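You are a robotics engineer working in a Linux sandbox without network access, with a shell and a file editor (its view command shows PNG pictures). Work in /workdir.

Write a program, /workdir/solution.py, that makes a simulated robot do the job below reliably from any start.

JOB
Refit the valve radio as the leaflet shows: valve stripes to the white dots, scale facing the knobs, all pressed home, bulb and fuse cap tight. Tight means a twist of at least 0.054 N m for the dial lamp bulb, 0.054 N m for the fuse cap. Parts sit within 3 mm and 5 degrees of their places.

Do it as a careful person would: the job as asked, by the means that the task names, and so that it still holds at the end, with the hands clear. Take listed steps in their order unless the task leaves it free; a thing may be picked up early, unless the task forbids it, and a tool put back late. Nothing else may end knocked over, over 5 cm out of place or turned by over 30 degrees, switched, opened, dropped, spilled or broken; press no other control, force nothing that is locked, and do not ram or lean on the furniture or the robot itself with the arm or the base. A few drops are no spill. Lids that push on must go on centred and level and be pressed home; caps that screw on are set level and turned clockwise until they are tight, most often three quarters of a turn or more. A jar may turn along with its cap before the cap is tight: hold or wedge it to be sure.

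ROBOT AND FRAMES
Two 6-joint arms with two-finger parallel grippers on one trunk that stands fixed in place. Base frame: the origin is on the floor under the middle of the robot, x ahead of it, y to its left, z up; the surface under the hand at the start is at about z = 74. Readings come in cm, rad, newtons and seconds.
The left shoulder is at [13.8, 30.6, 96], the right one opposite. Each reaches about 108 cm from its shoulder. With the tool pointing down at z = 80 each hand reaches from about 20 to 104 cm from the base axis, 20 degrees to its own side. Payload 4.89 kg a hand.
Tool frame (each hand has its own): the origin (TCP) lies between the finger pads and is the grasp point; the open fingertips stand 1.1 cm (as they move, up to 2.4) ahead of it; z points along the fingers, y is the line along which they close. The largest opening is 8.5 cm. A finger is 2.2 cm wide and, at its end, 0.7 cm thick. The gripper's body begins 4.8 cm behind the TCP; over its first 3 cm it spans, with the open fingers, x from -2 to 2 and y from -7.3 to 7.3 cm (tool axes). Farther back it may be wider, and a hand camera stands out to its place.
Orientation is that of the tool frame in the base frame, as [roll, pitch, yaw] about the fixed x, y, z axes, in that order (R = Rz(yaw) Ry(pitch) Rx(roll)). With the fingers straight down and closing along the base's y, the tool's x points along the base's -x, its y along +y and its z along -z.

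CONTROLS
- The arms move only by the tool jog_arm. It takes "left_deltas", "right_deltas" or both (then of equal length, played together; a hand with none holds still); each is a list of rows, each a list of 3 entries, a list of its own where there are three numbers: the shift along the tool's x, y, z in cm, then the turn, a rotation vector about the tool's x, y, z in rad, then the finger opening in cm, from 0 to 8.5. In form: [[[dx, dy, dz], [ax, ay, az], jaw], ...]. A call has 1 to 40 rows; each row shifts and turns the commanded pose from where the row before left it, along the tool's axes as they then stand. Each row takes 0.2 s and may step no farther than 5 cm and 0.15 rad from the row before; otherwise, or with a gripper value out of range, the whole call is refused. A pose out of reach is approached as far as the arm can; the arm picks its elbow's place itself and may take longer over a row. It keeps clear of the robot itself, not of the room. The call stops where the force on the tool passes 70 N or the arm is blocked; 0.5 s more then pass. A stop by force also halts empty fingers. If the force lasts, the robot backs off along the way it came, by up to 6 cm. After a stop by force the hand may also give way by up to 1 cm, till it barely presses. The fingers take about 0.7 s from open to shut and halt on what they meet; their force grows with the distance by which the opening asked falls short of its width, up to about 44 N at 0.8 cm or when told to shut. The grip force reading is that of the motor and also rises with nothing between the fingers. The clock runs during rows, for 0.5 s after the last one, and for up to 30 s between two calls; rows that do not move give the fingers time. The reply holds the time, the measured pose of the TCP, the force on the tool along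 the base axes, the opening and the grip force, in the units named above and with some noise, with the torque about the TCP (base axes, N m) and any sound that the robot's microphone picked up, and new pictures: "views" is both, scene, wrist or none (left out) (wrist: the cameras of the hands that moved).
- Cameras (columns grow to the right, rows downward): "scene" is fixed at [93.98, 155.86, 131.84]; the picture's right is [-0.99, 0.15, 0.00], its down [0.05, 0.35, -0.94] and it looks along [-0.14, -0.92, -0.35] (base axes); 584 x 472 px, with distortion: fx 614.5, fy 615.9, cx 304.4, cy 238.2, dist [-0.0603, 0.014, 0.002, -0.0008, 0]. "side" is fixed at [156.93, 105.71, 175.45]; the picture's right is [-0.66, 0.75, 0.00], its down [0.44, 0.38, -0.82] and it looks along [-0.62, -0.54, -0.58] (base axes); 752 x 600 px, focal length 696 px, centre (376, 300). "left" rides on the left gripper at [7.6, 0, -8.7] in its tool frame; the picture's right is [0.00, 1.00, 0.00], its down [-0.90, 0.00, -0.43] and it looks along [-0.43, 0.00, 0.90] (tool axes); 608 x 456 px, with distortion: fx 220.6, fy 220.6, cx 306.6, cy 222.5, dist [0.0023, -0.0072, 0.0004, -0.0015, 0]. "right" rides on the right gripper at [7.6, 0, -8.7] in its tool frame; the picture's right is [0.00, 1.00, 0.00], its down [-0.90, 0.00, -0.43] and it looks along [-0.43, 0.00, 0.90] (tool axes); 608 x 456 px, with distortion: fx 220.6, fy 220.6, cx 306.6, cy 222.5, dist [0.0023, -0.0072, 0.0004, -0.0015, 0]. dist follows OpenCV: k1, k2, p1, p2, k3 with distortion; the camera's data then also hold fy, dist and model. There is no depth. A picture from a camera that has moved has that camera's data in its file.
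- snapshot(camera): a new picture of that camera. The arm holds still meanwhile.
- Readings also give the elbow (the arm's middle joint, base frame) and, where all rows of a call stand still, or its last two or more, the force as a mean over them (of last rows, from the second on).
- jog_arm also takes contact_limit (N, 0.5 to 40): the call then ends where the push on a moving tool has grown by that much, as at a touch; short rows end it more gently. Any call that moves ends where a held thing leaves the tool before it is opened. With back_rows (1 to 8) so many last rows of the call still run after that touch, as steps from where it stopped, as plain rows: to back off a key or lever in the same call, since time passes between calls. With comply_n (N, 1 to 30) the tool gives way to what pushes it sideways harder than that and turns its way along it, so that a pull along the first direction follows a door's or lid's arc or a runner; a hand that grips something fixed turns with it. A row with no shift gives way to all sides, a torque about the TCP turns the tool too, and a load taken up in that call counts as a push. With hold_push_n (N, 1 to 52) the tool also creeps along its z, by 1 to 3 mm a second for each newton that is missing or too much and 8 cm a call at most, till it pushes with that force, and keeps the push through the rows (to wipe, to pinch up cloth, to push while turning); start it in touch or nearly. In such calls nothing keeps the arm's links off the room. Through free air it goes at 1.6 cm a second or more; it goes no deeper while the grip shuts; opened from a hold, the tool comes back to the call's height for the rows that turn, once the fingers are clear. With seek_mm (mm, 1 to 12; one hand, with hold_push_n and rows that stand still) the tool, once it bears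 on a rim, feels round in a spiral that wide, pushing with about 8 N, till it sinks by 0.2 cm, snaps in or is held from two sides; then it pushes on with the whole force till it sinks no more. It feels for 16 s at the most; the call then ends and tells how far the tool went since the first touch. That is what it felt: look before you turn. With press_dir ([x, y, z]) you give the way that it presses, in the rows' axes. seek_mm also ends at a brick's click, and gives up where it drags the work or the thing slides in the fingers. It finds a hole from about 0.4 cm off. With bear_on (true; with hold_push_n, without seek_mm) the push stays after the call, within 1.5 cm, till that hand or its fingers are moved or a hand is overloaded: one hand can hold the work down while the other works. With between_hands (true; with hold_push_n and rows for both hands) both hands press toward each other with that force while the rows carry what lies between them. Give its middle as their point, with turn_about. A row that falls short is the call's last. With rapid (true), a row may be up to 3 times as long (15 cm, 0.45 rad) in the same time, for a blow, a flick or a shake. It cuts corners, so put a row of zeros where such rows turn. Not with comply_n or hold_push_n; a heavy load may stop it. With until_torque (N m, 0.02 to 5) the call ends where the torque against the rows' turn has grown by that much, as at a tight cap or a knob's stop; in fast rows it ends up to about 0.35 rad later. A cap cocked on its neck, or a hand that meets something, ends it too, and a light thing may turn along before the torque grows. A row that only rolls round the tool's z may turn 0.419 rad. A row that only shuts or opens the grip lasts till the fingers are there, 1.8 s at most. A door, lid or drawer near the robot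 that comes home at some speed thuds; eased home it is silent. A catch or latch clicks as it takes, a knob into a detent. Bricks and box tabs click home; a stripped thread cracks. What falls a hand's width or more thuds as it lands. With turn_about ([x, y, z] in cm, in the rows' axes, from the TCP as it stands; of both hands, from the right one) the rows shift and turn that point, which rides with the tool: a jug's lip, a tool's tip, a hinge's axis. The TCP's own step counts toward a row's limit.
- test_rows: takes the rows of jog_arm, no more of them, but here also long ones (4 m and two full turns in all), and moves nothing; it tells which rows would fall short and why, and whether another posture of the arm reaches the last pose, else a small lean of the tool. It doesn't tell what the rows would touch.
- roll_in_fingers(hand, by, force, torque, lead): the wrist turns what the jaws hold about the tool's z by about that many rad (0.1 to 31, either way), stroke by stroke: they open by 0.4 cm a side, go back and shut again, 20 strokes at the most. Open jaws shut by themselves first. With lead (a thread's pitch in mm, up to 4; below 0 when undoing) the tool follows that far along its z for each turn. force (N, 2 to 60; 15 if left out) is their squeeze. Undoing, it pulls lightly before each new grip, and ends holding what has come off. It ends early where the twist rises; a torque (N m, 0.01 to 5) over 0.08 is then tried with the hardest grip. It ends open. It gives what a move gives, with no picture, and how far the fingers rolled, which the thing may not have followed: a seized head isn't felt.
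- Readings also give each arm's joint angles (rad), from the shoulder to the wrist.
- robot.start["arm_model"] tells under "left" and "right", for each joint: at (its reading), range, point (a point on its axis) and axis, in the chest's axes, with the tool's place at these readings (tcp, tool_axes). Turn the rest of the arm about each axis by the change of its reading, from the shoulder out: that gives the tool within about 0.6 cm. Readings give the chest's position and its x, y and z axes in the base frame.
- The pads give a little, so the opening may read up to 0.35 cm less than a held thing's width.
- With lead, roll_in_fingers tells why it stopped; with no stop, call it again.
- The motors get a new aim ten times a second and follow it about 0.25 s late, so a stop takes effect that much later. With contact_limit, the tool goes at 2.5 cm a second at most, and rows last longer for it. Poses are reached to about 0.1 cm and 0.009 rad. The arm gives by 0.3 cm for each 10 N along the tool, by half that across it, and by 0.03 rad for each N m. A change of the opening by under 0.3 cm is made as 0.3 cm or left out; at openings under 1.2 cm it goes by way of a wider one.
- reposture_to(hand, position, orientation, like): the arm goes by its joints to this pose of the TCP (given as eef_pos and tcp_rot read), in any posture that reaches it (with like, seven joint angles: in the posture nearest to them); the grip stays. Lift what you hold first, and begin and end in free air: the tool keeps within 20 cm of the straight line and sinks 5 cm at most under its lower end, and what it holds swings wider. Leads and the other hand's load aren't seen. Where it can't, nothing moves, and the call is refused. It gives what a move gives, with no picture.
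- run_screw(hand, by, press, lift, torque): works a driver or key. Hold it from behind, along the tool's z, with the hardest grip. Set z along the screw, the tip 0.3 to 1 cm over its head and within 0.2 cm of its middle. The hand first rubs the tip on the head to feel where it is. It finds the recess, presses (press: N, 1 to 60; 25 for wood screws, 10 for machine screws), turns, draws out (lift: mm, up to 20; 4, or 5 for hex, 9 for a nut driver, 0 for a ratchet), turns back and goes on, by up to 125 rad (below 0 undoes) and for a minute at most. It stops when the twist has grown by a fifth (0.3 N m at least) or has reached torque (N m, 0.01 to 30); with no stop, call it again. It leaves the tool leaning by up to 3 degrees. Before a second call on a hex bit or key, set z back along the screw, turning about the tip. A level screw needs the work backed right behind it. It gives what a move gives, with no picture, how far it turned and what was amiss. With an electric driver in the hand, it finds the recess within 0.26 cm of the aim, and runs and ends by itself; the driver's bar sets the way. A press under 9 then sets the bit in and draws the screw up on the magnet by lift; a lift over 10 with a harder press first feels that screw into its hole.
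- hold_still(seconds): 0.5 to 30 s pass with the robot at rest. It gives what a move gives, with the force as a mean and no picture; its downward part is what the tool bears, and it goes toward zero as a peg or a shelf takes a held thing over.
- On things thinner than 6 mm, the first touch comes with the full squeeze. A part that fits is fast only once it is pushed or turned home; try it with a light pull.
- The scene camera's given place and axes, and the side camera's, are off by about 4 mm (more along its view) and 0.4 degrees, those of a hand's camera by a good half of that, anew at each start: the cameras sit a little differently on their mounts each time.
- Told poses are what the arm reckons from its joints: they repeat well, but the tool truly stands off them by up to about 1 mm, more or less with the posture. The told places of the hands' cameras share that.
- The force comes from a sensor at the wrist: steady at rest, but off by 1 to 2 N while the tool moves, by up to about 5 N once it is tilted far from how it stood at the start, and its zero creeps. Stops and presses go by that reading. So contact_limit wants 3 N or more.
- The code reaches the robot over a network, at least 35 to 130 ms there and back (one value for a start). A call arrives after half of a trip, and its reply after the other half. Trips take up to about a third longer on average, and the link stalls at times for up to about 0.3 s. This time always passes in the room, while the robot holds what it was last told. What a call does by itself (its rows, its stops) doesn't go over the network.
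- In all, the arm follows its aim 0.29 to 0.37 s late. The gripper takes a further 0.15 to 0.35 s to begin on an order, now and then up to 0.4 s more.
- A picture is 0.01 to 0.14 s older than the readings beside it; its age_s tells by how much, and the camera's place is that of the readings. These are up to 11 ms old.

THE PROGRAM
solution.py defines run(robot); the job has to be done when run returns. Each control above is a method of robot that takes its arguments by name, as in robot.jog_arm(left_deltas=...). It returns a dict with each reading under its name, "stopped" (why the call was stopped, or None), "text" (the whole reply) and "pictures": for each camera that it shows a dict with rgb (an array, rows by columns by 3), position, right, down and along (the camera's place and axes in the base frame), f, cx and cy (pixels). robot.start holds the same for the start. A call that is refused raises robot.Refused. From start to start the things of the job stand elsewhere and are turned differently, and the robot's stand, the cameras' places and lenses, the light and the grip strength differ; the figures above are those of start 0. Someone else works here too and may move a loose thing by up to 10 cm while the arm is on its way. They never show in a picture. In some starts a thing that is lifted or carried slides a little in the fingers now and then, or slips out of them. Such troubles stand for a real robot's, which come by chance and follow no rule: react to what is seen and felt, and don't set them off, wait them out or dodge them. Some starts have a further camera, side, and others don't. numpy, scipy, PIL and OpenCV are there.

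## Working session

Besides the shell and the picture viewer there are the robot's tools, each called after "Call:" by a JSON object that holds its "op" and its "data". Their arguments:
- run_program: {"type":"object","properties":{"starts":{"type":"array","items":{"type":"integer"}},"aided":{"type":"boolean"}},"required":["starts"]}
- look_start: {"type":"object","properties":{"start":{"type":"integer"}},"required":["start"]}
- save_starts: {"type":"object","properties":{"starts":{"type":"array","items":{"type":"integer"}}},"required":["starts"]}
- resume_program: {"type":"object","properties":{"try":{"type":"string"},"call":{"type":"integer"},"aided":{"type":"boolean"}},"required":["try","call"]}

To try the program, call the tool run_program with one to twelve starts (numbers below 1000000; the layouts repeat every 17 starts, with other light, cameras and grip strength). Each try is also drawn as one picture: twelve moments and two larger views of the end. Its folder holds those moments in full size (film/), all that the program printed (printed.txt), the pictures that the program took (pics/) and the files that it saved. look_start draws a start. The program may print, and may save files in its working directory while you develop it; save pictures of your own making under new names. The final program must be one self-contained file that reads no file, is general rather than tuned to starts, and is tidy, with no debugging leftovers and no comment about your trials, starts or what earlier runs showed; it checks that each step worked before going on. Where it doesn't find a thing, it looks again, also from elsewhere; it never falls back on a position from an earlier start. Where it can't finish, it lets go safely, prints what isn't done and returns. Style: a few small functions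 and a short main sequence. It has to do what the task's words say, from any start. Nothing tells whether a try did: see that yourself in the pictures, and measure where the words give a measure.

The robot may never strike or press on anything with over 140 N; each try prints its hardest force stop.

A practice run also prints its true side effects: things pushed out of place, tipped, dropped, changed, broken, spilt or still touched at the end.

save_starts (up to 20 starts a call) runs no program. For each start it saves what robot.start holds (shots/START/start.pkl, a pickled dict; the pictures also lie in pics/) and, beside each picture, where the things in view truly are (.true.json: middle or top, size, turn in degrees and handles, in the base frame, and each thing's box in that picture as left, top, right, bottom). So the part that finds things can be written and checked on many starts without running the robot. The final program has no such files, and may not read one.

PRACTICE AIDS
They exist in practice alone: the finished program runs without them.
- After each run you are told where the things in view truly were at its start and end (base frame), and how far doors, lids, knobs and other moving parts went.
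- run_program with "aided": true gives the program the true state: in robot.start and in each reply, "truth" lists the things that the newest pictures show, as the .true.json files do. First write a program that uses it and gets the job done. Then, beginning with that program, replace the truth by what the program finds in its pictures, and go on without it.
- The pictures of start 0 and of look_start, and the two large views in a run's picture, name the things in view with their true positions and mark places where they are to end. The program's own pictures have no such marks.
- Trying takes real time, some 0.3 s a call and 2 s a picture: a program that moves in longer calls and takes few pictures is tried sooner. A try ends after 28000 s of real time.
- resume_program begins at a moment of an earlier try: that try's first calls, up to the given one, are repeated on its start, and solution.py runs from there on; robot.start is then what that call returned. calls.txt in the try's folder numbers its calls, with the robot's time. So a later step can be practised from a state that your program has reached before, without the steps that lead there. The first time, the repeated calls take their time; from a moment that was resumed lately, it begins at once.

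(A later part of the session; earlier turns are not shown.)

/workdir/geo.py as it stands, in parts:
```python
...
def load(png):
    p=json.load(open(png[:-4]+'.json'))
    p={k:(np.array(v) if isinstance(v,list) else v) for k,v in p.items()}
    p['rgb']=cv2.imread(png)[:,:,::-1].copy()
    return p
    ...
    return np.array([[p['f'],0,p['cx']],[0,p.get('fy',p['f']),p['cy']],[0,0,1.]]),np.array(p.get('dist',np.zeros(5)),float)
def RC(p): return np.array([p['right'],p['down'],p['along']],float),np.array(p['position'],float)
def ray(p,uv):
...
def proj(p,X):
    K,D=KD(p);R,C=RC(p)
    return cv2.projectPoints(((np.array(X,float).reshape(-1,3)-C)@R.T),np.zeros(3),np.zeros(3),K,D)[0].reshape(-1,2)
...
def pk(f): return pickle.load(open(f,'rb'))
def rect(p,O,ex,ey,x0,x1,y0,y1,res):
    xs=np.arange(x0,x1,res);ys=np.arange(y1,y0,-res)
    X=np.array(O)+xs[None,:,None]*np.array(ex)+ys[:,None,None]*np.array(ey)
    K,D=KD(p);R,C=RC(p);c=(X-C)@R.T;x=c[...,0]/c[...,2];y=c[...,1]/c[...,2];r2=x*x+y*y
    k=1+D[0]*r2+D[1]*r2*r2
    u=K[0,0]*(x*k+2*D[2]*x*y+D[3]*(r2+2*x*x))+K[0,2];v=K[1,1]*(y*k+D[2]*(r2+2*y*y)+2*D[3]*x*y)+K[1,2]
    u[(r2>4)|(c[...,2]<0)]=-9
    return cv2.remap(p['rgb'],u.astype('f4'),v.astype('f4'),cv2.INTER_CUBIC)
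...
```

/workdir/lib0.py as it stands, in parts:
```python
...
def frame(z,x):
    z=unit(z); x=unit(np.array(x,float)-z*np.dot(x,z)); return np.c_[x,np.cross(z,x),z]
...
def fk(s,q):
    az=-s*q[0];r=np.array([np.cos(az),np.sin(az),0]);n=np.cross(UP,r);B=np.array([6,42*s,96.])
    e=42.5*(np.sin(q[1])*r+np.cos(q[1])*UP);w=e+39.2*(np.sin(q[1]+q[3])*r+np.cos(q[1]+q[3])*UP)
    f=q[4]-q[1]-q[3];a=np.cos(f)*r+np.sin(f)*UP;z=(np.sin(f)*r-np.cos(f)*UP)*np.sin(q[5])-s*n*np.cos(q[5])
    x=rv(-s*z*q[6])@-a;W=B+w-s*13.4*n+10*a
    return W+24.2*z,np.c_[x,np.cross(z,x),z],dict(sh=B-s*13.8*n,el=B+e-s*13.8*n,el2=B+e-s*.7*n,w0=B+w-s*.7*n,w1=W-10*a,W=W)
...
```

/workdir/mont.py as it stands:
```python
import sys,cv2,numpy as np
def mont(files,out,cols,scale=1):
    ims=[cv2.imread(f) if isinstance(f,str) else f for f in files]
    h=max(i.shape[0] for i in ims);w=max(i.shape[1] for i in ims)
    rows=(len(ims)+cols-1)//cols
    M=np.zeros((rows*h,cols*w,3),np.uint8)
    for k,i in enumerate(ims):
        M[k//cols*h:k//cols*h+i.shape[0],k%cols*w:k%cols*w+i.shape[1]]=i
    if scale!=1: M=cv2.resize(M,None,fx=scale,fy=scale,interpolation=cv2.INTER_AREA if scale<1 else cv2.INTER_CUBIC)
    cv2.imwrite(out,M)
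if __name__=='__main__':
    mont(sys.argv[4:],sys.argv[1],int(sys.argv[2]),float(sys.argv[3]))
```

```bash
cd /workdir
cat > ortho.py <<'E'
from geo import *
import glob
from mont import mont
def rd(s): return glob.glob(f'runs/00[45]_start{s}')[0]
def pics(s): return [pk(f) for f in sorted(glob.glob(rd(s)+'/s[0-9][0-9].pkl'))]
MASK=np.zeros((456,608),'u1');cv2.fillPoly(MASK,[np.array([(0,360),(85,312),(140,305),(200,250),(232,250),(232,355),(378,355),(378,250),(410,250),(470,305),(525,312),(608,365),(608,456),(0,456)])],1)
def ortho(P,O,ex,ey,x0,x1,y0,y1,res):
    xs=np.arange(x0,x1,res);ys=np.arange(y1,y0,-res);X=np.array(O)+xs[None,:,None]*np.array(ex)+ys[:,None,None]*np.array(ey)
    best=np.full(X.shape[:2],1e9);out=np.zeros(X.shape,'u1')
    for p in P:
        im=rect(p,O,ex,ey,x0,x1,y0,y1,res);q=dict(p);q['rgb']=(1-MASK)*255;m=rect(q,O,ex,ey,x0,x1,y0,y1,res)>250
        d=X-p['position'];c=np.hypot(d[...,0],d[...,1])/-d[...,2]-d[...,2]/80;c[~m]=2e9
        s=c<best;out[s]=im[s];best[s]=c[s]
    return out
if __name__=='__main__':
  ims=[]
  for s in range(17):
    T=pk(rd(s)+'/truth.pkl');ae=[t for t in T if 'aerial' in t['name']][0];a=np.radians(ae['yaw']+90)
    u=np.array([np.cos(a),np.sin(a),0]);v=np.array([-u[1],u[0],0]);O=np.array(ae['centre'][:2]+[75.5])
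    im=ortho(pics(s),O,u,v,-54,14,-18,34,.11);im=(255*(im/255.)**.75).astype('u1')[:,:,::-1].copy()
    B=np.array([6,42 if O[1]>0 else -42,0])-O
    for r in(92,100,106):cv2.circle(im,(int((B@u+54)/.11),int((34-B@v)/.11)),int(r/.11),(0,255,0),1)
    cv2.putText(im,str(s),(5,25),0,.9,(0,0,255),2);ims.append(im)
  mont(ims[:9],'v/a.png',3);mont(ims[9:],'v/b.png',3)
E
python3 ortho.py
```

```text
(no output)
```

View /workdir/v/a.png

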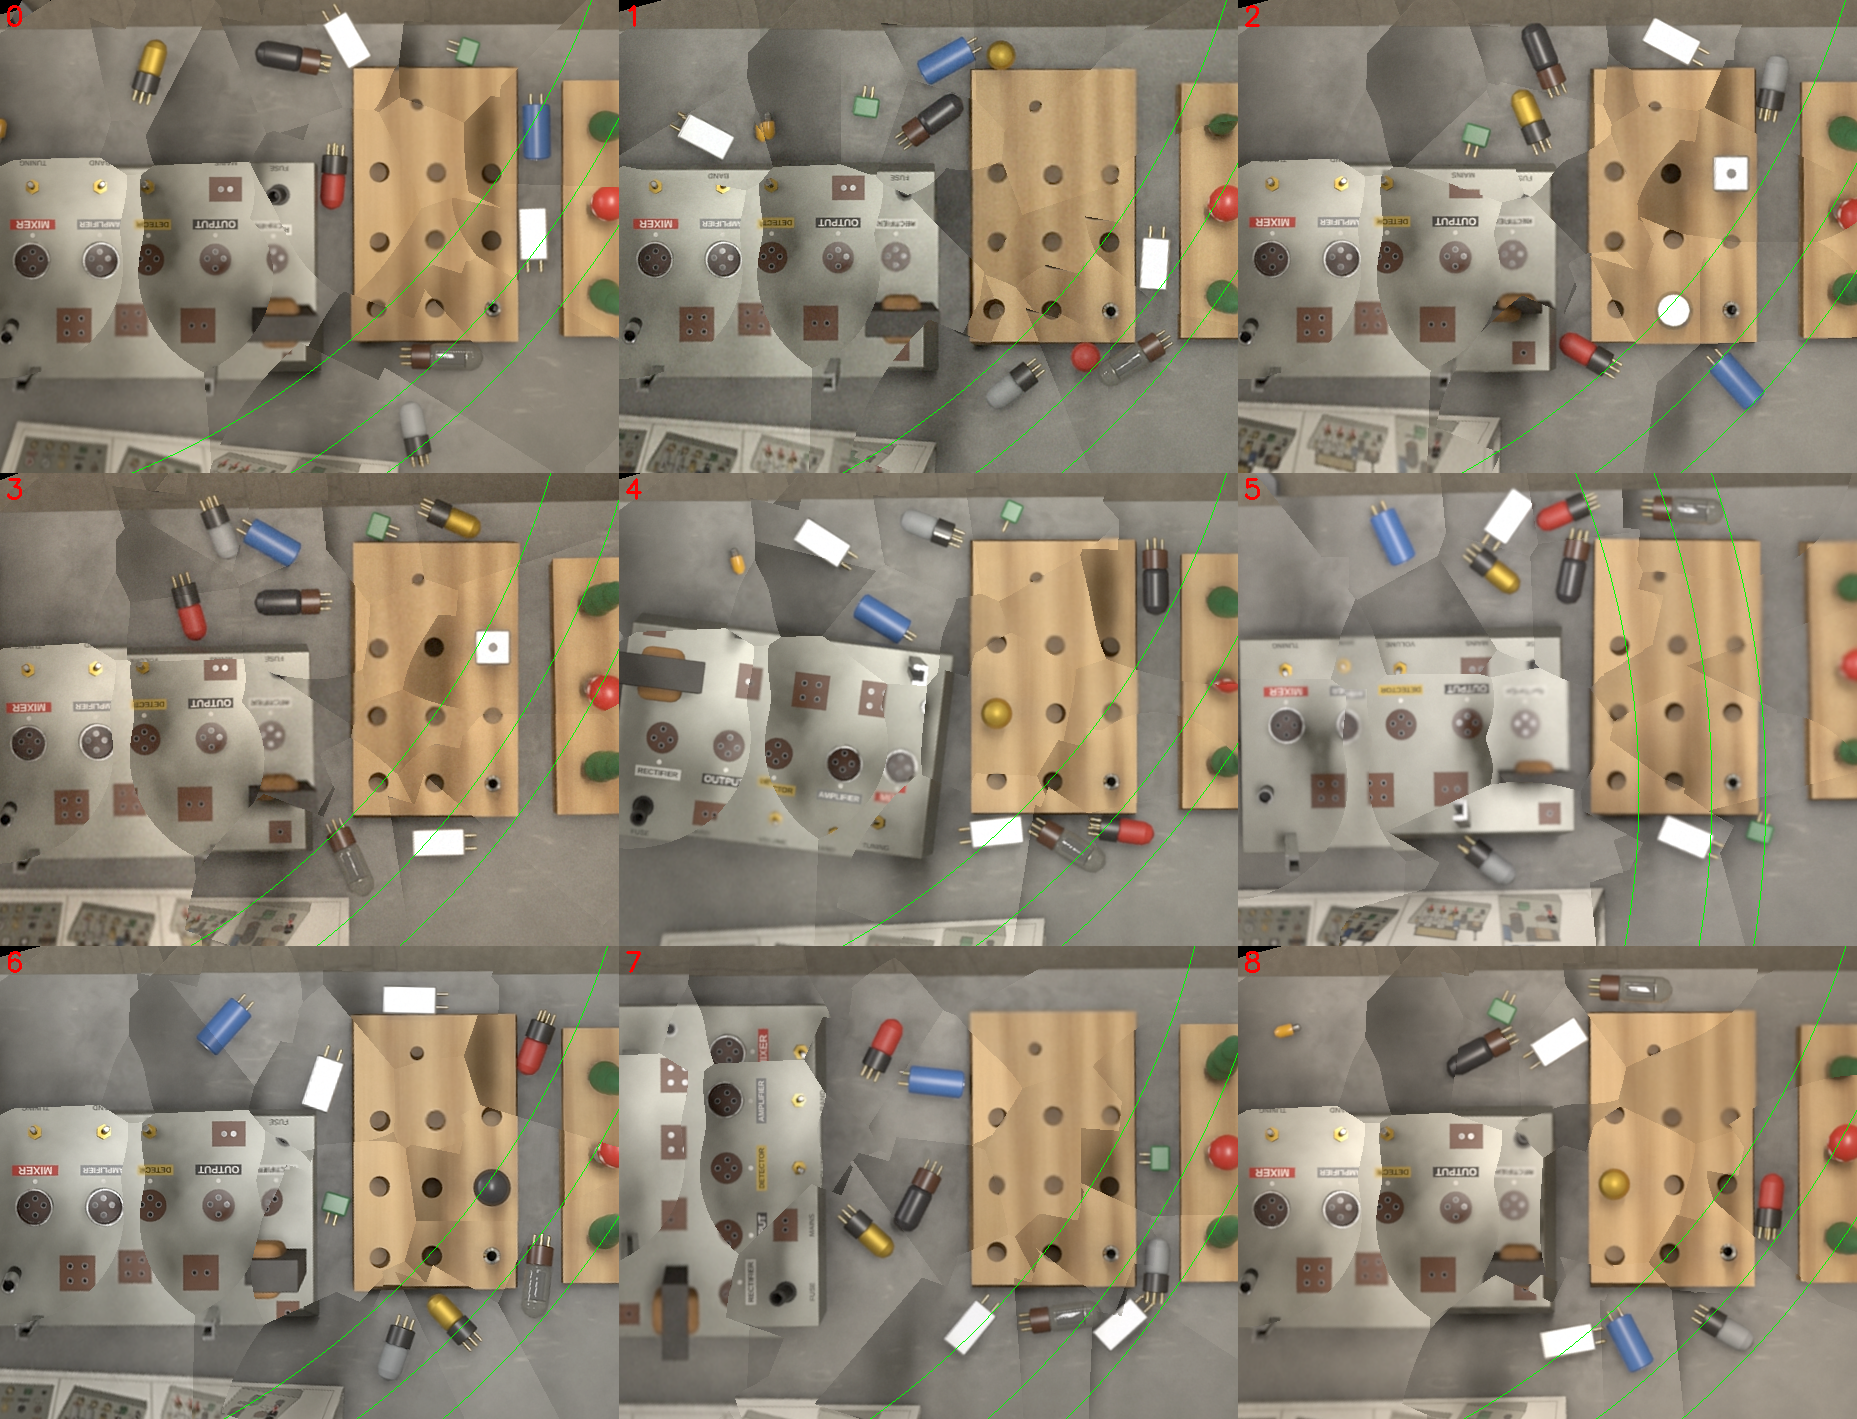

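View /workdir/v/b.png

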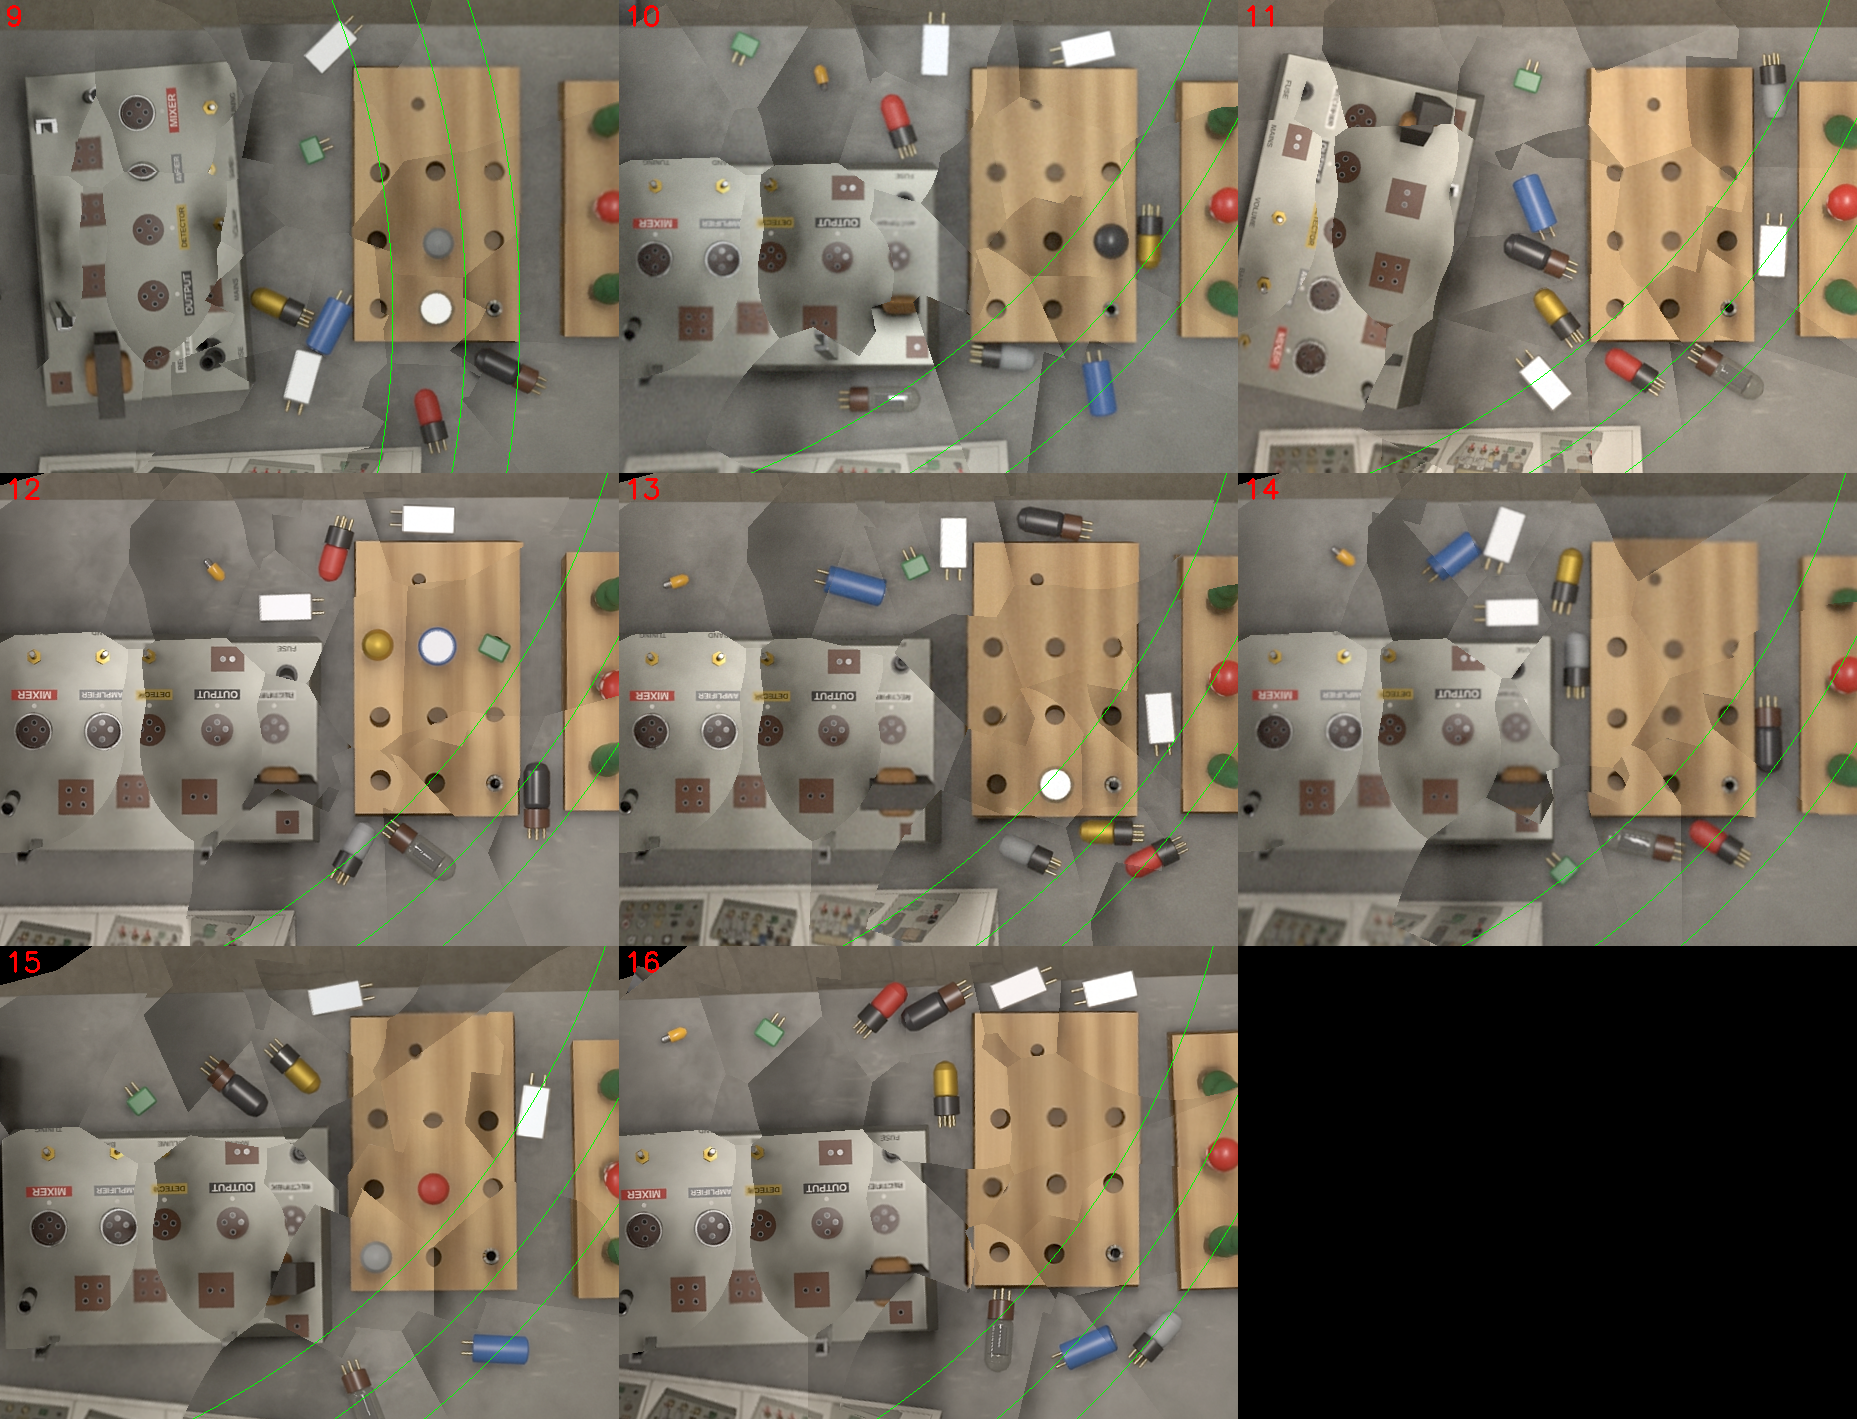

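```bash
cd /workdir
python3 - <<'E'
from ortho import *
ims=[]
for s in range(12):
    T=pk(rd(s)+'/truth.pkl');P=pics(s)
    for n in ['rectifier','output','detector','amplifier','mixer']:
        t=[t for t in T if n in t['name']][0];c=np.array(t['centre'])
        p=min(P[7:],key=lambda p:np.linalg.norm((p['position']-c)*[1,1,.3]))
        im=rect(p,c,[1,0,0],[0,1,0],-5,5,-5,5,.055);im=(255*(im/255.)**.75).astype('u1')[:,:,::-1].copy();ims.append(im)
mont(ims,'v/a.png',10)
E
```

```text
(no output)
```

View /workdir/v/a.png

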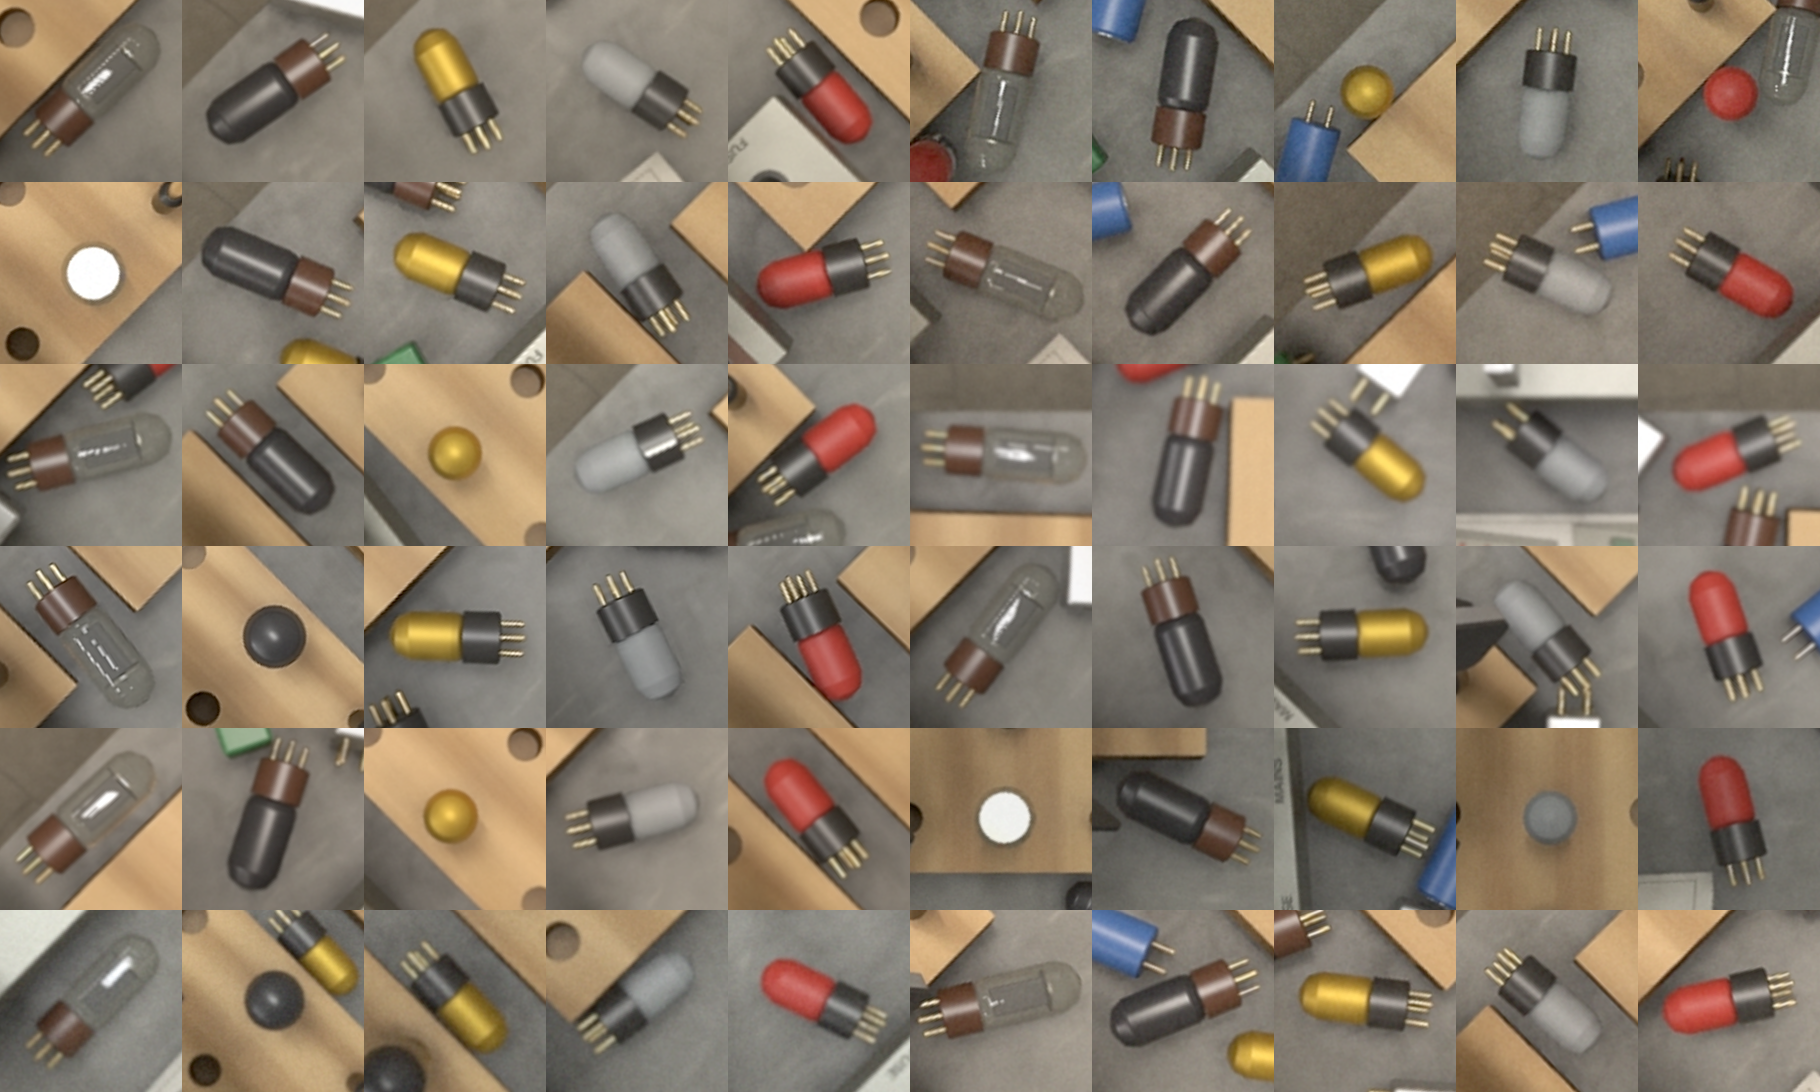

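```bash
cd /workdir
pip list 2>/dev/null | head -30; which gcc g++; python3 - <<'E'
from ortho import *
np.set_printoptions(precision=2,suppress=True,linewidth=220)
for s in [0,1,5,9,13]:
    T=pk(rd(s)+'/truth.pkl');P=pics(s)
    ae=[t for t in T if 'aerial' in t['name']][0];a=np.radians(ae['yaw']+90)
    u=np.array([np.cos(a),np.sin(a),0]);v=np.array([-u[1],u[0],0]);O=np.array(ae['centre'][:2]+[76.2])
    for nm,X in [('wood',O-3*u+11*v),('table',O-28*u+29*v-[0,0,2.2])]:
        o=[]
        for p in P[:16]:
            uv=proj(p,X)[0].astype(int)
            if 5<uv[0]<600 and 5<uv[1]<450 and not MASK[uv[1],uv[0]]:o.append(np.median(p['rgb'][uv[1]-2:uv[1]+3,uv[0]-2:uv[0]+3].reshape(-1,3),0).astype(int).tolist())
        print(s,nm,o[:9])
    print('  mean',[int(p['rgb'].mean()) for p in P],'palm',[int(p['rgb'][400:440,280:330].mean()) for p in P[:12]])
E
```

```text
0 wood [[188, 141, 85], [186, 141, 86], [186, 141, 85], [195, 149, 92], [171, 127, 79], [201, 154, 95], [182, 139, 83], [191, 144, 89], [187, 141, 88]]
0 table [[120, 112, 97], [136, 127, 111], [121, 112, 98], [88, 81, 71], [111, 103, 90], [95, 88, 77], [119, 111, 97], [117, 109, 96], [123, 114, 100]]
  mean [71, 86, 82, 78, 89, 77, 90, 65, 86, 83, 73, 79, 82, 86, 76, 82, 83, 74, 92, 83, 92, 83, 78, 95] palm [19, 26, 22, 20, 23, 19, 25, 11, 19, 20, 21, 20]
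1 wood [[170, 133, 81], [175, 132, 81], [183, 141, 86], [175, 134, 84], [146, 109, 68], [169, 131, 81], [172, 132, 80], [165, 129, 80], [173, 134, 81]]
1 table [[119, 115, 104], [114, 111, 100], [126, 122, 110], [97, 94, 85], [120, 118, 104], [119, 116, 104], [119, 115, 102], [92, 89, 80], [80, 79, 70]]
  mean [71, 75, 89, 82, 86, 72, 78, 71, 88, 83, 75, 75, 73, 72, 70, 77, 86, 77, 80, 78, 74, 71, 78, 80] palm [19, 22, 25, 22, 24, 21, 21, 13, 19, 22, 23, 21]
5 wood [[197, 148, 94], [169, 125, 75], [191, 143, 88], [205, 153, 95], [184, 138, 87], [168, 125, 77], [193, 145, 91], [189, 142, 87], [178, 135, 88]]
5 table [[120, 115, 107], [119, 113, 105], [132, 127, 117], [126, 120, 112], [127, 121, 112], [104, 100, 92], [133, 127, 118], [112, 106, 98], [124, 118, 109]]
  mean [92, 83, 102, 96, 92, 79, 97, 80, 90, 98, 83, 88, 83, 92, 81, 77, 74, 79, 69, 79, 91, 85, 95, 102] palm [33, 26, 31, 34, 27, 26, 29, 24, 27, 28, 25, 26]
9 wood [[134, 103, 65], [132, 102, 63], [130, 101, 63], [127, 99, 61], [143, 111, 70], [139, 108, 67], [146, 114, 73], [126, 96, 62], [133, 102, 63]]
9 table [[96, 93, 85], [90, 87, 80], [101, 100, 89], [76, 74, 67], [87, 85, 78], [75, 73, 67], [98, 96, 87], [129, 129, 115], [86, 83, 76]]
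  mean [63, 58, 64, 56, 61, 56, 71, 54, 58, 67, 58, 50, 57, 62, 50, 55, 56, 63, 66, 59, 69, 66, 70, 68] palm [21, 17, 18, 17, 16, 17, 19, 16, 16, 16, 14, 11]
13 wood [[193, 149, 94], [181, 140, 88], [190, 146, 94], [191, 147, 95], [144, 109, 69], [179, 138, 91], [143, 138, 122], [194, 150, 95], [174, 135, 85]]
13 table [[118, 112, 101], [121, 116, 104], [112, 107, 96], [92, 88, 79], [116, 87, 58], [117, 111, 100], [112, 107, 97], [113, 108, 97], [82, 77, 69]]
  mean [70, 78, 77, 77, 85, 66, 77, 63, 81, 77, 71, 71, 70, 69, 76, 74, 72, 75, 76, 75, 68, 77, 84, 80] palm [20, 27, 24, 21, 26, 17, 22, 11, 20, 22, 23, 22]which: no gcc in (/usr/local/sbin:/usr/local/bin:/usr/sbin:/usr/bin:/sbin:/bin)
which: no g++ in (/usr/local/sbin:/usr/local/bin:/usr/sbin:/usr/bin:/sbin:/bin)
```

```bash
cd /workdir; mkdir -p src; cat > src/10_geometry.py <<'E'
"""Refits the valve radio in the order of its leaflet. Lengths are in cm, poses are 4 x 4 matrices."""
import itertools

import cv2
import numpy as np
from scipy.optimize import least_squares, minimize
from scipy.spatial.transform import Rotation

X, Y, Z = np.eye(3)
TABLE_Z, TRAY_Z, DECK_Z = 74.0, 76.2, 78.4
TABLE_TO_TRAY = TRAY_Z - TABLE_Z


class Trouble(Exception):
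    """A step did not work out; the text tells how."""


# ---------------------------------------------------------------- poses

def unit(v):
    return np.asarray(v, float) / np.linalg.norm(v, axis=-1, keepdims=True)


def pose(position=(0, 0, 0), rotation=np.eye(3)):
    T = np.eye(4)
    T[:3, :3], T[:3, 3] = rotation, position
    return T


def shift(x=0.0, y=0.0, z=0.0):
    return pose((x, y, z))


def turn(vector):
    return pose(rotation=Rotation.from_rotvec(vector).as_matrix())


def flat(x, y, z, yaw):
    return shift(x, y, z) @ turn(Z * yaw)


def aimed(position, z_axis, x_hint):
    """The pose with this z axis whose x axis is nearest to the hint."""
    z = unit(z_axis)
    y = unit(np.cross(z, x_hint))
    return pose(position, np.c_[np.cross(y, z), y, z])


def inverse(T):
    return np.linalg.inv(T)


def apply(T, points):
    return np.asarray(points, float) @ T[:3, :3].T + T[:3, 3]


def rotvec(T):
    return Rotation.from_matrix(T[:3, :3]).as_rotvec()


def gap(A, B):
    """Distance and angle between two poses."""
    return np.linalg.norm(A[:3, 3] - B[:3, 3]), np.linalg.norm(rotvec(inverse(A) @ B))


def compass(count):
    return np.arange(count) * 2 * np.pi / count


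def heading(angle):
    return np.array([np.cos(angle), np.sin(angle), 0.0])


def yaw_of(T):
    return np.arctan2(T[1, 0], T[0, 0])


E
cat > src/20_kinematics.py <<'E'
# ---------------------------------------------------------------- arm kinematics

UPPER_ARM, FOREARM, SIDE_STEP, WRIST, HAND = 42.5, 39.2, 13.4, 10.0, 24.2
ROLL_LIMIT = 3.0


def shoulder(side):
    """side is +1 for the left arm and -1 for the right one."""
    return np.array([6.0, 42.0 * side, 96.0])


def dot(a, b):
    return (a * b).sum(-1)


def arm_plane(azimuth):
    zero = np.zeros_like(azimuth)
    return np.stack([np.cos(azimuth), np.sin(azimuth), zero], -1), np.stack([-np.sin(azimuth), np.cos(azimuth), zero], -1)


def forward(side, joints):
    """Tool poses for rows of six joint angles, and the points elbow, forearm end, first and second wrist."""
    pan, lift, bend, pitch, swing, roll = np.asarray(joints).T[:, :, None]
    out, across = arm_plane(-side * pan[:, 0])
    elbow = shoulder(side) + UPPER_ARM * (np.sin(lift) * out + np.cos(lift) * Z)
    end = elbow + FOREARM * (np.sin(lift + bend) * out + np.cos(lift + bend) * Z)
    lean = pitch - lift - bend
    link = np.cos(lean) * out + np.sin(lean) * Z
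    z = (np.sin(lean) * out - np.cos(lean) * Z) * np.sin(swing) - side * across * np.cos(swing)
    x = -link * np.cos(roll) + side * np.cross(z, link) * np.sin(roll)
    first = end - side * SIDE_STEP * across
    second = first + WRIST * link
    tools = np.tile(np.eye(4), (len(z), 1, 1))
    tools[:, :3] = np.stack([x, np.cross(z, x), z, second + HAND * z], -1)
    return tools, (elbow, end, first, second)


def backward(side, tools):
    """Joint angles (elbow up) for a stack of tool poses, and whether each pose is within reach."""
    x, z = tools[:, :3, 0], tools[:, :3, 2]
    wrist = tools[:, :3, 3] - HAND * z - shoulder(side)
    radius = np.maximum(np.hypot(wrist[:, 0], wrist[:, 1]), SIDE_STEP)
    azimuth = np.arctan2(wrist[:, 1], wrist[:, 0]) + side * np.arcsin(SIDE_STEP / radius)
    out, across = arm_plane(azimuth)
    swing = np.arccos(np.clip(-side * dot(z, across), -1, 1))
    lean = np.arctan2(dot(z, out), -z[:, 2])
    link = np.cos(lean)[:, None] * out + np.sin(lean)[:, None] * Z
    u, v = dot(wrist - WRIST * link, out), (wrist - WRIST * link)[:, 2]
    cosine = (u * u + v * v - UPPER_ARM ** 2 - FOREARM ** 2) / (2 * UPPER_ARM * FOREARM)
    bend = np.arccos(np.clip(cosine, -1, 1))
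    lift = np.arctan2(u, v) - np.arctan2(FOREARM * np.sin(bend), UPPER_ARM + FOREARM * np.cos(bend))
    roll = np.arctan2(side * dot(np.cross(link, x), z), -dot(link, x))
    joints = np.stack([-side * azimuth, lift, bend, lean + lift + bend, swing, roll], -1)
    return joints, (bend > 0.1) & (bend < 2.7) & (abs(roll) < ROLL_LIMIT) & (np.sin(swing) > 0.25) & (radius > 25)


E
cat > src/30_pictures.py <<'E'
# ---------------------------------------------------------------- pictures

CAMERA = pose((7.6, 0, -8.7), [[0, -0.902, -0.431], [1, 0, 0], [0, -0.431, 0.902]])


def fingertip(opening):
    """How far the fingertips stand ahead of the TCP."""
    return np.sqrt(5.75 ** 2 - (opening / 2 - 0.57) ** 2) - 3.3


def corners(x, y, z):
    return np.array(list(itertools.product(x, y, z)), float)


def gripper_pieces(opening):
    """The gripper as convex pieces in the tool frame, slightly too large."""
    y, tip = opening / 2, fingertip(opening)
    pad = corners((-1.2, 1.2), (y - 0.1, y + 0.95), (tip - 3.9, tip + 0.1))
    link = np.r_[corners((-1.5, 1.5), (y, y + 1.5), (tip - 3.3,)), corners((-1.5, 1.5), (y + 3.4,), (tip - 4.6,)),
                 corners((-2.1, 2.1), (y - 0.2,), (tip - 4.0,)), corners((-2.1, 2.1), (0.5, 7.2), (-7.5, -9.0))]
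    palm = corners((-3.3, 3.3), (-3.5, 3.5), (-6.0, -9.0))
    return [pad, link, pad * [1, -1, 1], link * [1, -1, 1], palm]


class View:
    """A picture freed of distortion. The hand that took it lends its mount correction and white balance."""

    def __init__(self, picture, hand, tool, opening):
        self.hand, self.tool, self.opening = hand, tool, opening
        self.told = pose(picture["position"], np.c_[picture["right"], picture["down"], picture["along"]])
        self.focal = np.array([picture["f"], picture.get("fy", picture["f"])])
        self.centre = np.array([picture["cx"], picture["cy"]])
        K = np.array([[self.focal[0], 0, self.centre[0]], [0, self.focal[1], self.centre[1]], [0, 0, 1]])
        raw = np.asarray(picture["rgb"], np.float32)
        maps = cv2.initUndistortRectifyMap(K, np.asarray(picture.get("dist", np.zeros(5)), float), None, K,
                                           raw.shape[1::-1], cv2.CV_32FC1)
        self.rgb = cv2.remap(raw, *maps, cv2.INTER_CUBIC, borderMode=cv2.BORDER_REPLICATE).clip(0, 255)
        self.hidden = np.ones(raw.shape[:2], np.uint8)
        self.hidden[4:-4, 4:-4] = 0
        for piece in gripper_pieces(opening):
            fill(self.hidden, self.project(apply(tool, piece)), 1)
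        self._colours = None

    @property
    def camera(self):
        return self.told @ self.hand.mount

    def project(self, points):
        camera = self.camera
        local = (points - camera[:3, 3]) @ camera[:3, :3]
        return local[..., :2] / np.maximum(local[..., 2:], 0.3) * self.focal + self.centre

    def on_level(self, pixels, z):
        """Where the rays of these pixels meet the level z."""
        camera = self.camera
        rays = np.c_[(np.asarray(pixels) - self.centre) / self.focal, np.ones(len(pixels))] @ camera[:3, :3].T
        return camera[:3, 3] + rays * ((z - camera[2, 3]) / np.minimum(rays[:, 2:], -1e-3))

    def shows(self, pixels):
        return sample(self.hidden, pixels, outside=1) == 0

    def tones(self):
        """Log brightness, redness and yellowness of each pixel, all zero for the bench's grey."""
        r, g, b = np.log((cv2.GaussianBlur(self.rgb, (0, 0), 0.7) / self.hand.grey + 0.12) / 1.12).transpose(2, 0, 1)
        return np.dstack([(r + g + b) / 3, r - g, (r + g) / 2 - b]).astype(np.float32)


def fill(image, pixels, value):
    hull = cv2.convexHull(np.round(np.clip(pixels, -5000, 5000) * 16).astype(np.int32))
    cv2.fillConvexPoly(image, hull, value, shift=4)


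def sample(image, pixels, outside=0):
    """The picture's values at any array of pixel positions."""
    rows = np.asarray(pixels, np.float32).reshape(-1, 2)
    padded = np.pad(rows, ((0, -len(rows) % 256), (0, 0))).reshape(-1, 256, 2)
    values = cv2.remap(image, padded, None, cv2.INTER_LINEAR, borderValue=(outside,) * 4)
    return values.reshape(-1, *image.shape[2:])[:len(rows)].reshape(pixels.shape[:-1] + image.shape[2:])


def plane_points(frame, xs, ys):
    return frame[:3, 3] + xs[None, :, None] * frame[:3, 0] + ys[:, None, None] * frame[:3, 1]


def bench_grey(views):
    """The median colour of the nearly colourless pixels."""
    pixels = np.concatenate([view.rgb[view.hidden == 0][::5] for view in views]) + 1
    grey = np.median(pixels, 0)
    for width in (0.25, 0.12, 0.06):
        ratio = np.log(pixels / grey)
        grey = np.median(pixels[(np.ptp(ratio, axis=1) < width) & (abs(ratio[:, 1]) < 0.5)], 0)
    return grey


E
cat > src/40_fitting.py <<'E'
# ---------------------------------------------------------------- fitting models to pictures

def outline(view, pieces, T, spacing=2.5):
    """Model points on the outlines that the view shows, with their outward normals in the picture."""
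    cover, eye, found = view.hidden.copy(), apply(inverse(T), view.camera[:3, 3]), []
    for vertices, colour in sorted(pieces, key=lambda piece: np.linalg.norm(piece[0].mean(0) - eye)):
        pixels = view.project(apply(T, vertices))
        ring = cv2.convexHull(pixels.astype(np.float32), returnPoints=False)[:, 0]
        ring = np.r_[ring, ring[0]]
        sides = np.diff(pixels[ring], axis=0) + 1e-9
        run = np.r_[0, np.cumsum(np.linalg.norm(sides, axis=1))]
        if colour is not None and 6 < run[-1] < 4000:
            at = np.arange(spacing / 2, run[-1], spacing)
            points = np.stack([np.interp(at, run, vertices[ring, axis]) for axis in range(3)], -1)
            normals = unit(sides[np.searchsorted(run, at) - 1][:, ::-1] * [1, -1])
            spots = view.project(apply(T, points))
            free = (sample(cover, spots + 1.5 * normals, 1) == 0) & (sample(cover, spots - 1.5 * normals, 1) == 0)
            found.append((points[free], normals[free]))
        fill(cover, pixels, 1)
    return [np.concatenate(column) for column in zip(*found)] if found else (np.zeros((0, 3)), np.zeros((0, 2)))


def nearest_edges(view, pixels, normals, reach):
    """The edge next to each pixel along its normal, and a weight for its contrast."""
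    steps = np.arange(-reach - 1.5, reach + 1.6, 0.5)
    line = pixels[:, None] + steps[None, :, None] * normals[:, None]
    along = (normals[:, ::-1] * [1, -1])[:, None]
    profile = np.sqrt(sum(sample(view.rgb, line + k * along) for k in (-1, 0, 1)) / 3 / view.hand.grey + 0.05)
    slope = np.linalg.norm(profile[:, 3:] - profile[:, :-3], axis=2)
    middle = (steps[3:] + steps[:-3]) / 2
    before, here, after = slope[:, :-2], slope[:, 1:-1], slope[:, 2:]
    merit = np.sqrt(here) * ((here > before) & (here >= after)) * np.exp(-(middle[1:-1] / reach) ** 2)
    pick = np.arange(len(pixels)), merit.argmax(1)
    nudge = 0.25 * (before - after)[pick] / np.minimum((before - 2 * here + after)[pick], -1e-6)
    weight = np.clip((here[pick] - 0.03) / 0.08, 0, 1) * (merit[pick] > 0)
    return pixels + (middle[1:-1][pick[1]] + nudge.clip(-0.5, 0.5))[:, None] * normals, weight


def fit_edges(views, pieces, place, slack, reaches=(6, 4, 2.5, 2)):
    """Finds the numbers n for which the model at place(n, view) lies on the pictures' edges.

    slack tells how far each number may be from zero. Also gives the share of the outline that met an edge."""
    numbers, share = np.zeros(len(slack)), 0.0
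    for reach in reaches:
        marks = []
        for view in views:
            T = place(numbers, view)
            points, normals = outline(view, pieces, T)
            if len(points):
                marks.append((view, points, normals, *nearest_edges(view, view.project(apply(T, points)), normals, reach)))
        if not marks:
            return numbers, 0.0
        weights = np.concatenate([mark[4] for mark in marks])

        def misses(n):
            return np.concatenate([dot(view.project(apply(place(n, view), points)) - edges, normals)
                                   for view, points, normals, edges, _ in marks])

        for _ in range(4):
            miss = misses(numbers)
            slopes = np.stack([misses(numbers + 1e-4 * e) - miss for e in np.eye(len(slack))], 1) / 1e-4
            weighted = slopes.T * weights / (1 + (miss / (0.3 * reach)) ** 2)
            prior = 1 / np.asarray(slack, float) ** 2
            numbers = numbers - np.linalg.solve(weighted @ slopes + np.diag(prior), weighted @ miss + prior * numbers)
        share = np.mean((abs(misses(numbers)) < 1.0) & (weights > 0.2))
    return numbers, share


def nudged(T, n):
    """T moved on its level by n = (x, y, yaw)."""
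    return shift(*T[:3, 3]) @ flat(n[0], n[1], 0, n[2]) @ pose(rotation=T[:3, :3])


def fit_flat(views, pieces, T, reaches=(6, 4, 2.5, 2)):
    """Refines the pose of a thing that rests on a level surface."""
    n, share = fit_edges(views, pieces, lambda n, view: nudged(T, n), (1.0, 1.0, 0.3), reaches)
    return nudged(T, n), share


E
cat > src/35_models.py <<'E'
# ---------------------------------------------------------------- shapes: lists of (convex vertices, colour)

def lathe(profile, colour, x=0.0, y=0.0, sides=32):
    """A round piece from its (z, radius) profile."""
    return np.array([(x + r * np.cos(a), y + r * np.sin(a), z) for z, r in profile for a in compass(sides)]), colour


def block(x, y, z, colour):
    return corners(x, y, z), colour


def patch(x, y, width, depth, colour):
    return block((x - width / 2, x + width / 2), (y - depth / 2, y + depth / 2), (0,), colour)


# The deck's frame: x along the valve row toward the mixer, y from the knobs to the scale, z = 0 on the deck.
VALVE_X = {"rectifier": -13.0, "output": -6.5, "detector": 0.0, "amplifier": 6.5, "mixer": 13.0}
VALVE_Y = -1.3
SOCKET_MARKS = ([lathe([(0, 1.54)], "brown", x, VALVE_Y) for x in (-13.0, -6.5, 0.0)]
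                + [patch(x, 5.2, 3.4, 3.4, "brown") for x in (-4.8, 2.5, 9.0)]
                + [patch(-7.5, -8.0, 3.2, 2.4, "brown"), patch(-15.0, 9.5, 2.2, 2.2, "brown")])
LABEL_MARKS = ([patch(x, -4.6, 4.4, 1.0, colour) for x, colour in zip(VALVE_X.values(), ("white", "black", "gold", "grey", "red"))]
               + [lathe([(0, 0.22)], "white", x, -3.55, sides=16) for x in VALVE_X.values()])


E
cat > dev.py <<'E'
import glob,pickle,sys,time,json
import numpy as np
np.set_printoptions(precision=3,suppress=True,linewidth=220)
for _f in sorted(glob.glob('/workdir/src/[0-8]*.py')): exec(compile(open(_f).read(),_f,'exec'))
from mont import mont
def pk(f): return pickle.load(open(f,'rb'))
def rd(s): return glob.glob(f'runs/00[45]_start{s}')[0]
class FakeHand:
    def __init__(s): s.mount=np.eye(4);s.grey=np.array([115,110,100.],'f4')
def mkview(p,hand): return View(p,hand,pose(p['tp'],p['tR']),p['open'])
def survey(s):
    h=FakeHand();V=[mkview(pk(f),h) for f in sorted(glob.glob(rd(s)+'/s[0-9][0-9].pkl'))];h.grey=bench_grey(V[:7]).astype('f4');return V,pk(rd(s)+'/truth.pkl')
def draw(view,items,zoom=3,half=None,centre=None,gamma=.7):
    im=(255*(view.rgb/255)**gamma).astype('u1')[:,:,::-1]
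    if half:
        c=np.round(view.project(np.array(centre,float))).astype(int);o=c-half
        im=cv2.warpAffine(im,np.array([[1.,0,-o[0]],[0,1,-o[1]]]),(2*half,2*half))
    else:o=np.zeros(2)
    im=cv2.resize(im,None,fx=zoom,fy=zoom,interpolation=cv2.INTER_CUBIC)
    for pieces,T in items:
        pts,n=outline(view,pieces,T)
        for u in (view.project(apply(T,pts))-o+.5)*zoom-.5:
            if 0<=u[0]<im.shape[1]-1 and 0<=u[1]<im.shape[0]-1: im[int(u[1]+.5),int(u[0]+.5)]=(0,255,0)
    return im
def label(im,t): im=im.copy();cv2.putText(im,str(t),(3,13),0,.42,(0,0,0),3);cv2.putText(im,str(t),(3,13),0,.42,(0,255,255),1);return im
E
python3 - <<'E'
from dev import *
V,T=survey(0);print(V[0].hand.grey)
ch=[t for t in T if 'chassis' in t['name']][0];D=flat(*ch['centre'][:2],DECK_Z,np.radians(ch['yaw']))
t=time.time();D,sh=fit_flat([V[8]],SOCKET_MARKS+LABEL_MARKS,D);print(D[:3,3],np.degrees(yaw_of(D)),sh,time.time()-t)
im=draw(V[8],[(SOCKET_MARKS+LABEL_MARKS,D)],3);m=cv2.resize(V[8].hidden,None,fx=3,fy=3)>0;im[m,2]=120
cv2.imwrite('v/a.png',im)
q=np.array([[-0.188,1.131,1.323,3.747,0.492,2.897]]);Tt,_=forward(1,q);print(Tt[0,:3,3],backward(1,Tt));Tt,_=forward(-1,q);print(backward(-1,Tt))
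import lib0;print(lib0.fk(-1,np.insert(q[0],2,0))[1]-Tt[0,:3,:3])
E
```

```text
[115.643 107.821  93.541]
[76.724 24.779 78.4  ] -134.88522819004444 0.9689922480620154 0.02232050895690918
[88.204 22.286 90.283] (array([[-0.188,  1.131,  1.323,  3.747,  0.492,  2.897]]), array([ True]))
(array([[-0.188,  1.131,  1.323,  3.747,  0.492,  2.897]]), array([ True]))
[[ 0. -0.  0.]
 [-0.  0.  0.]
 [-0. -0.  0.]]
```

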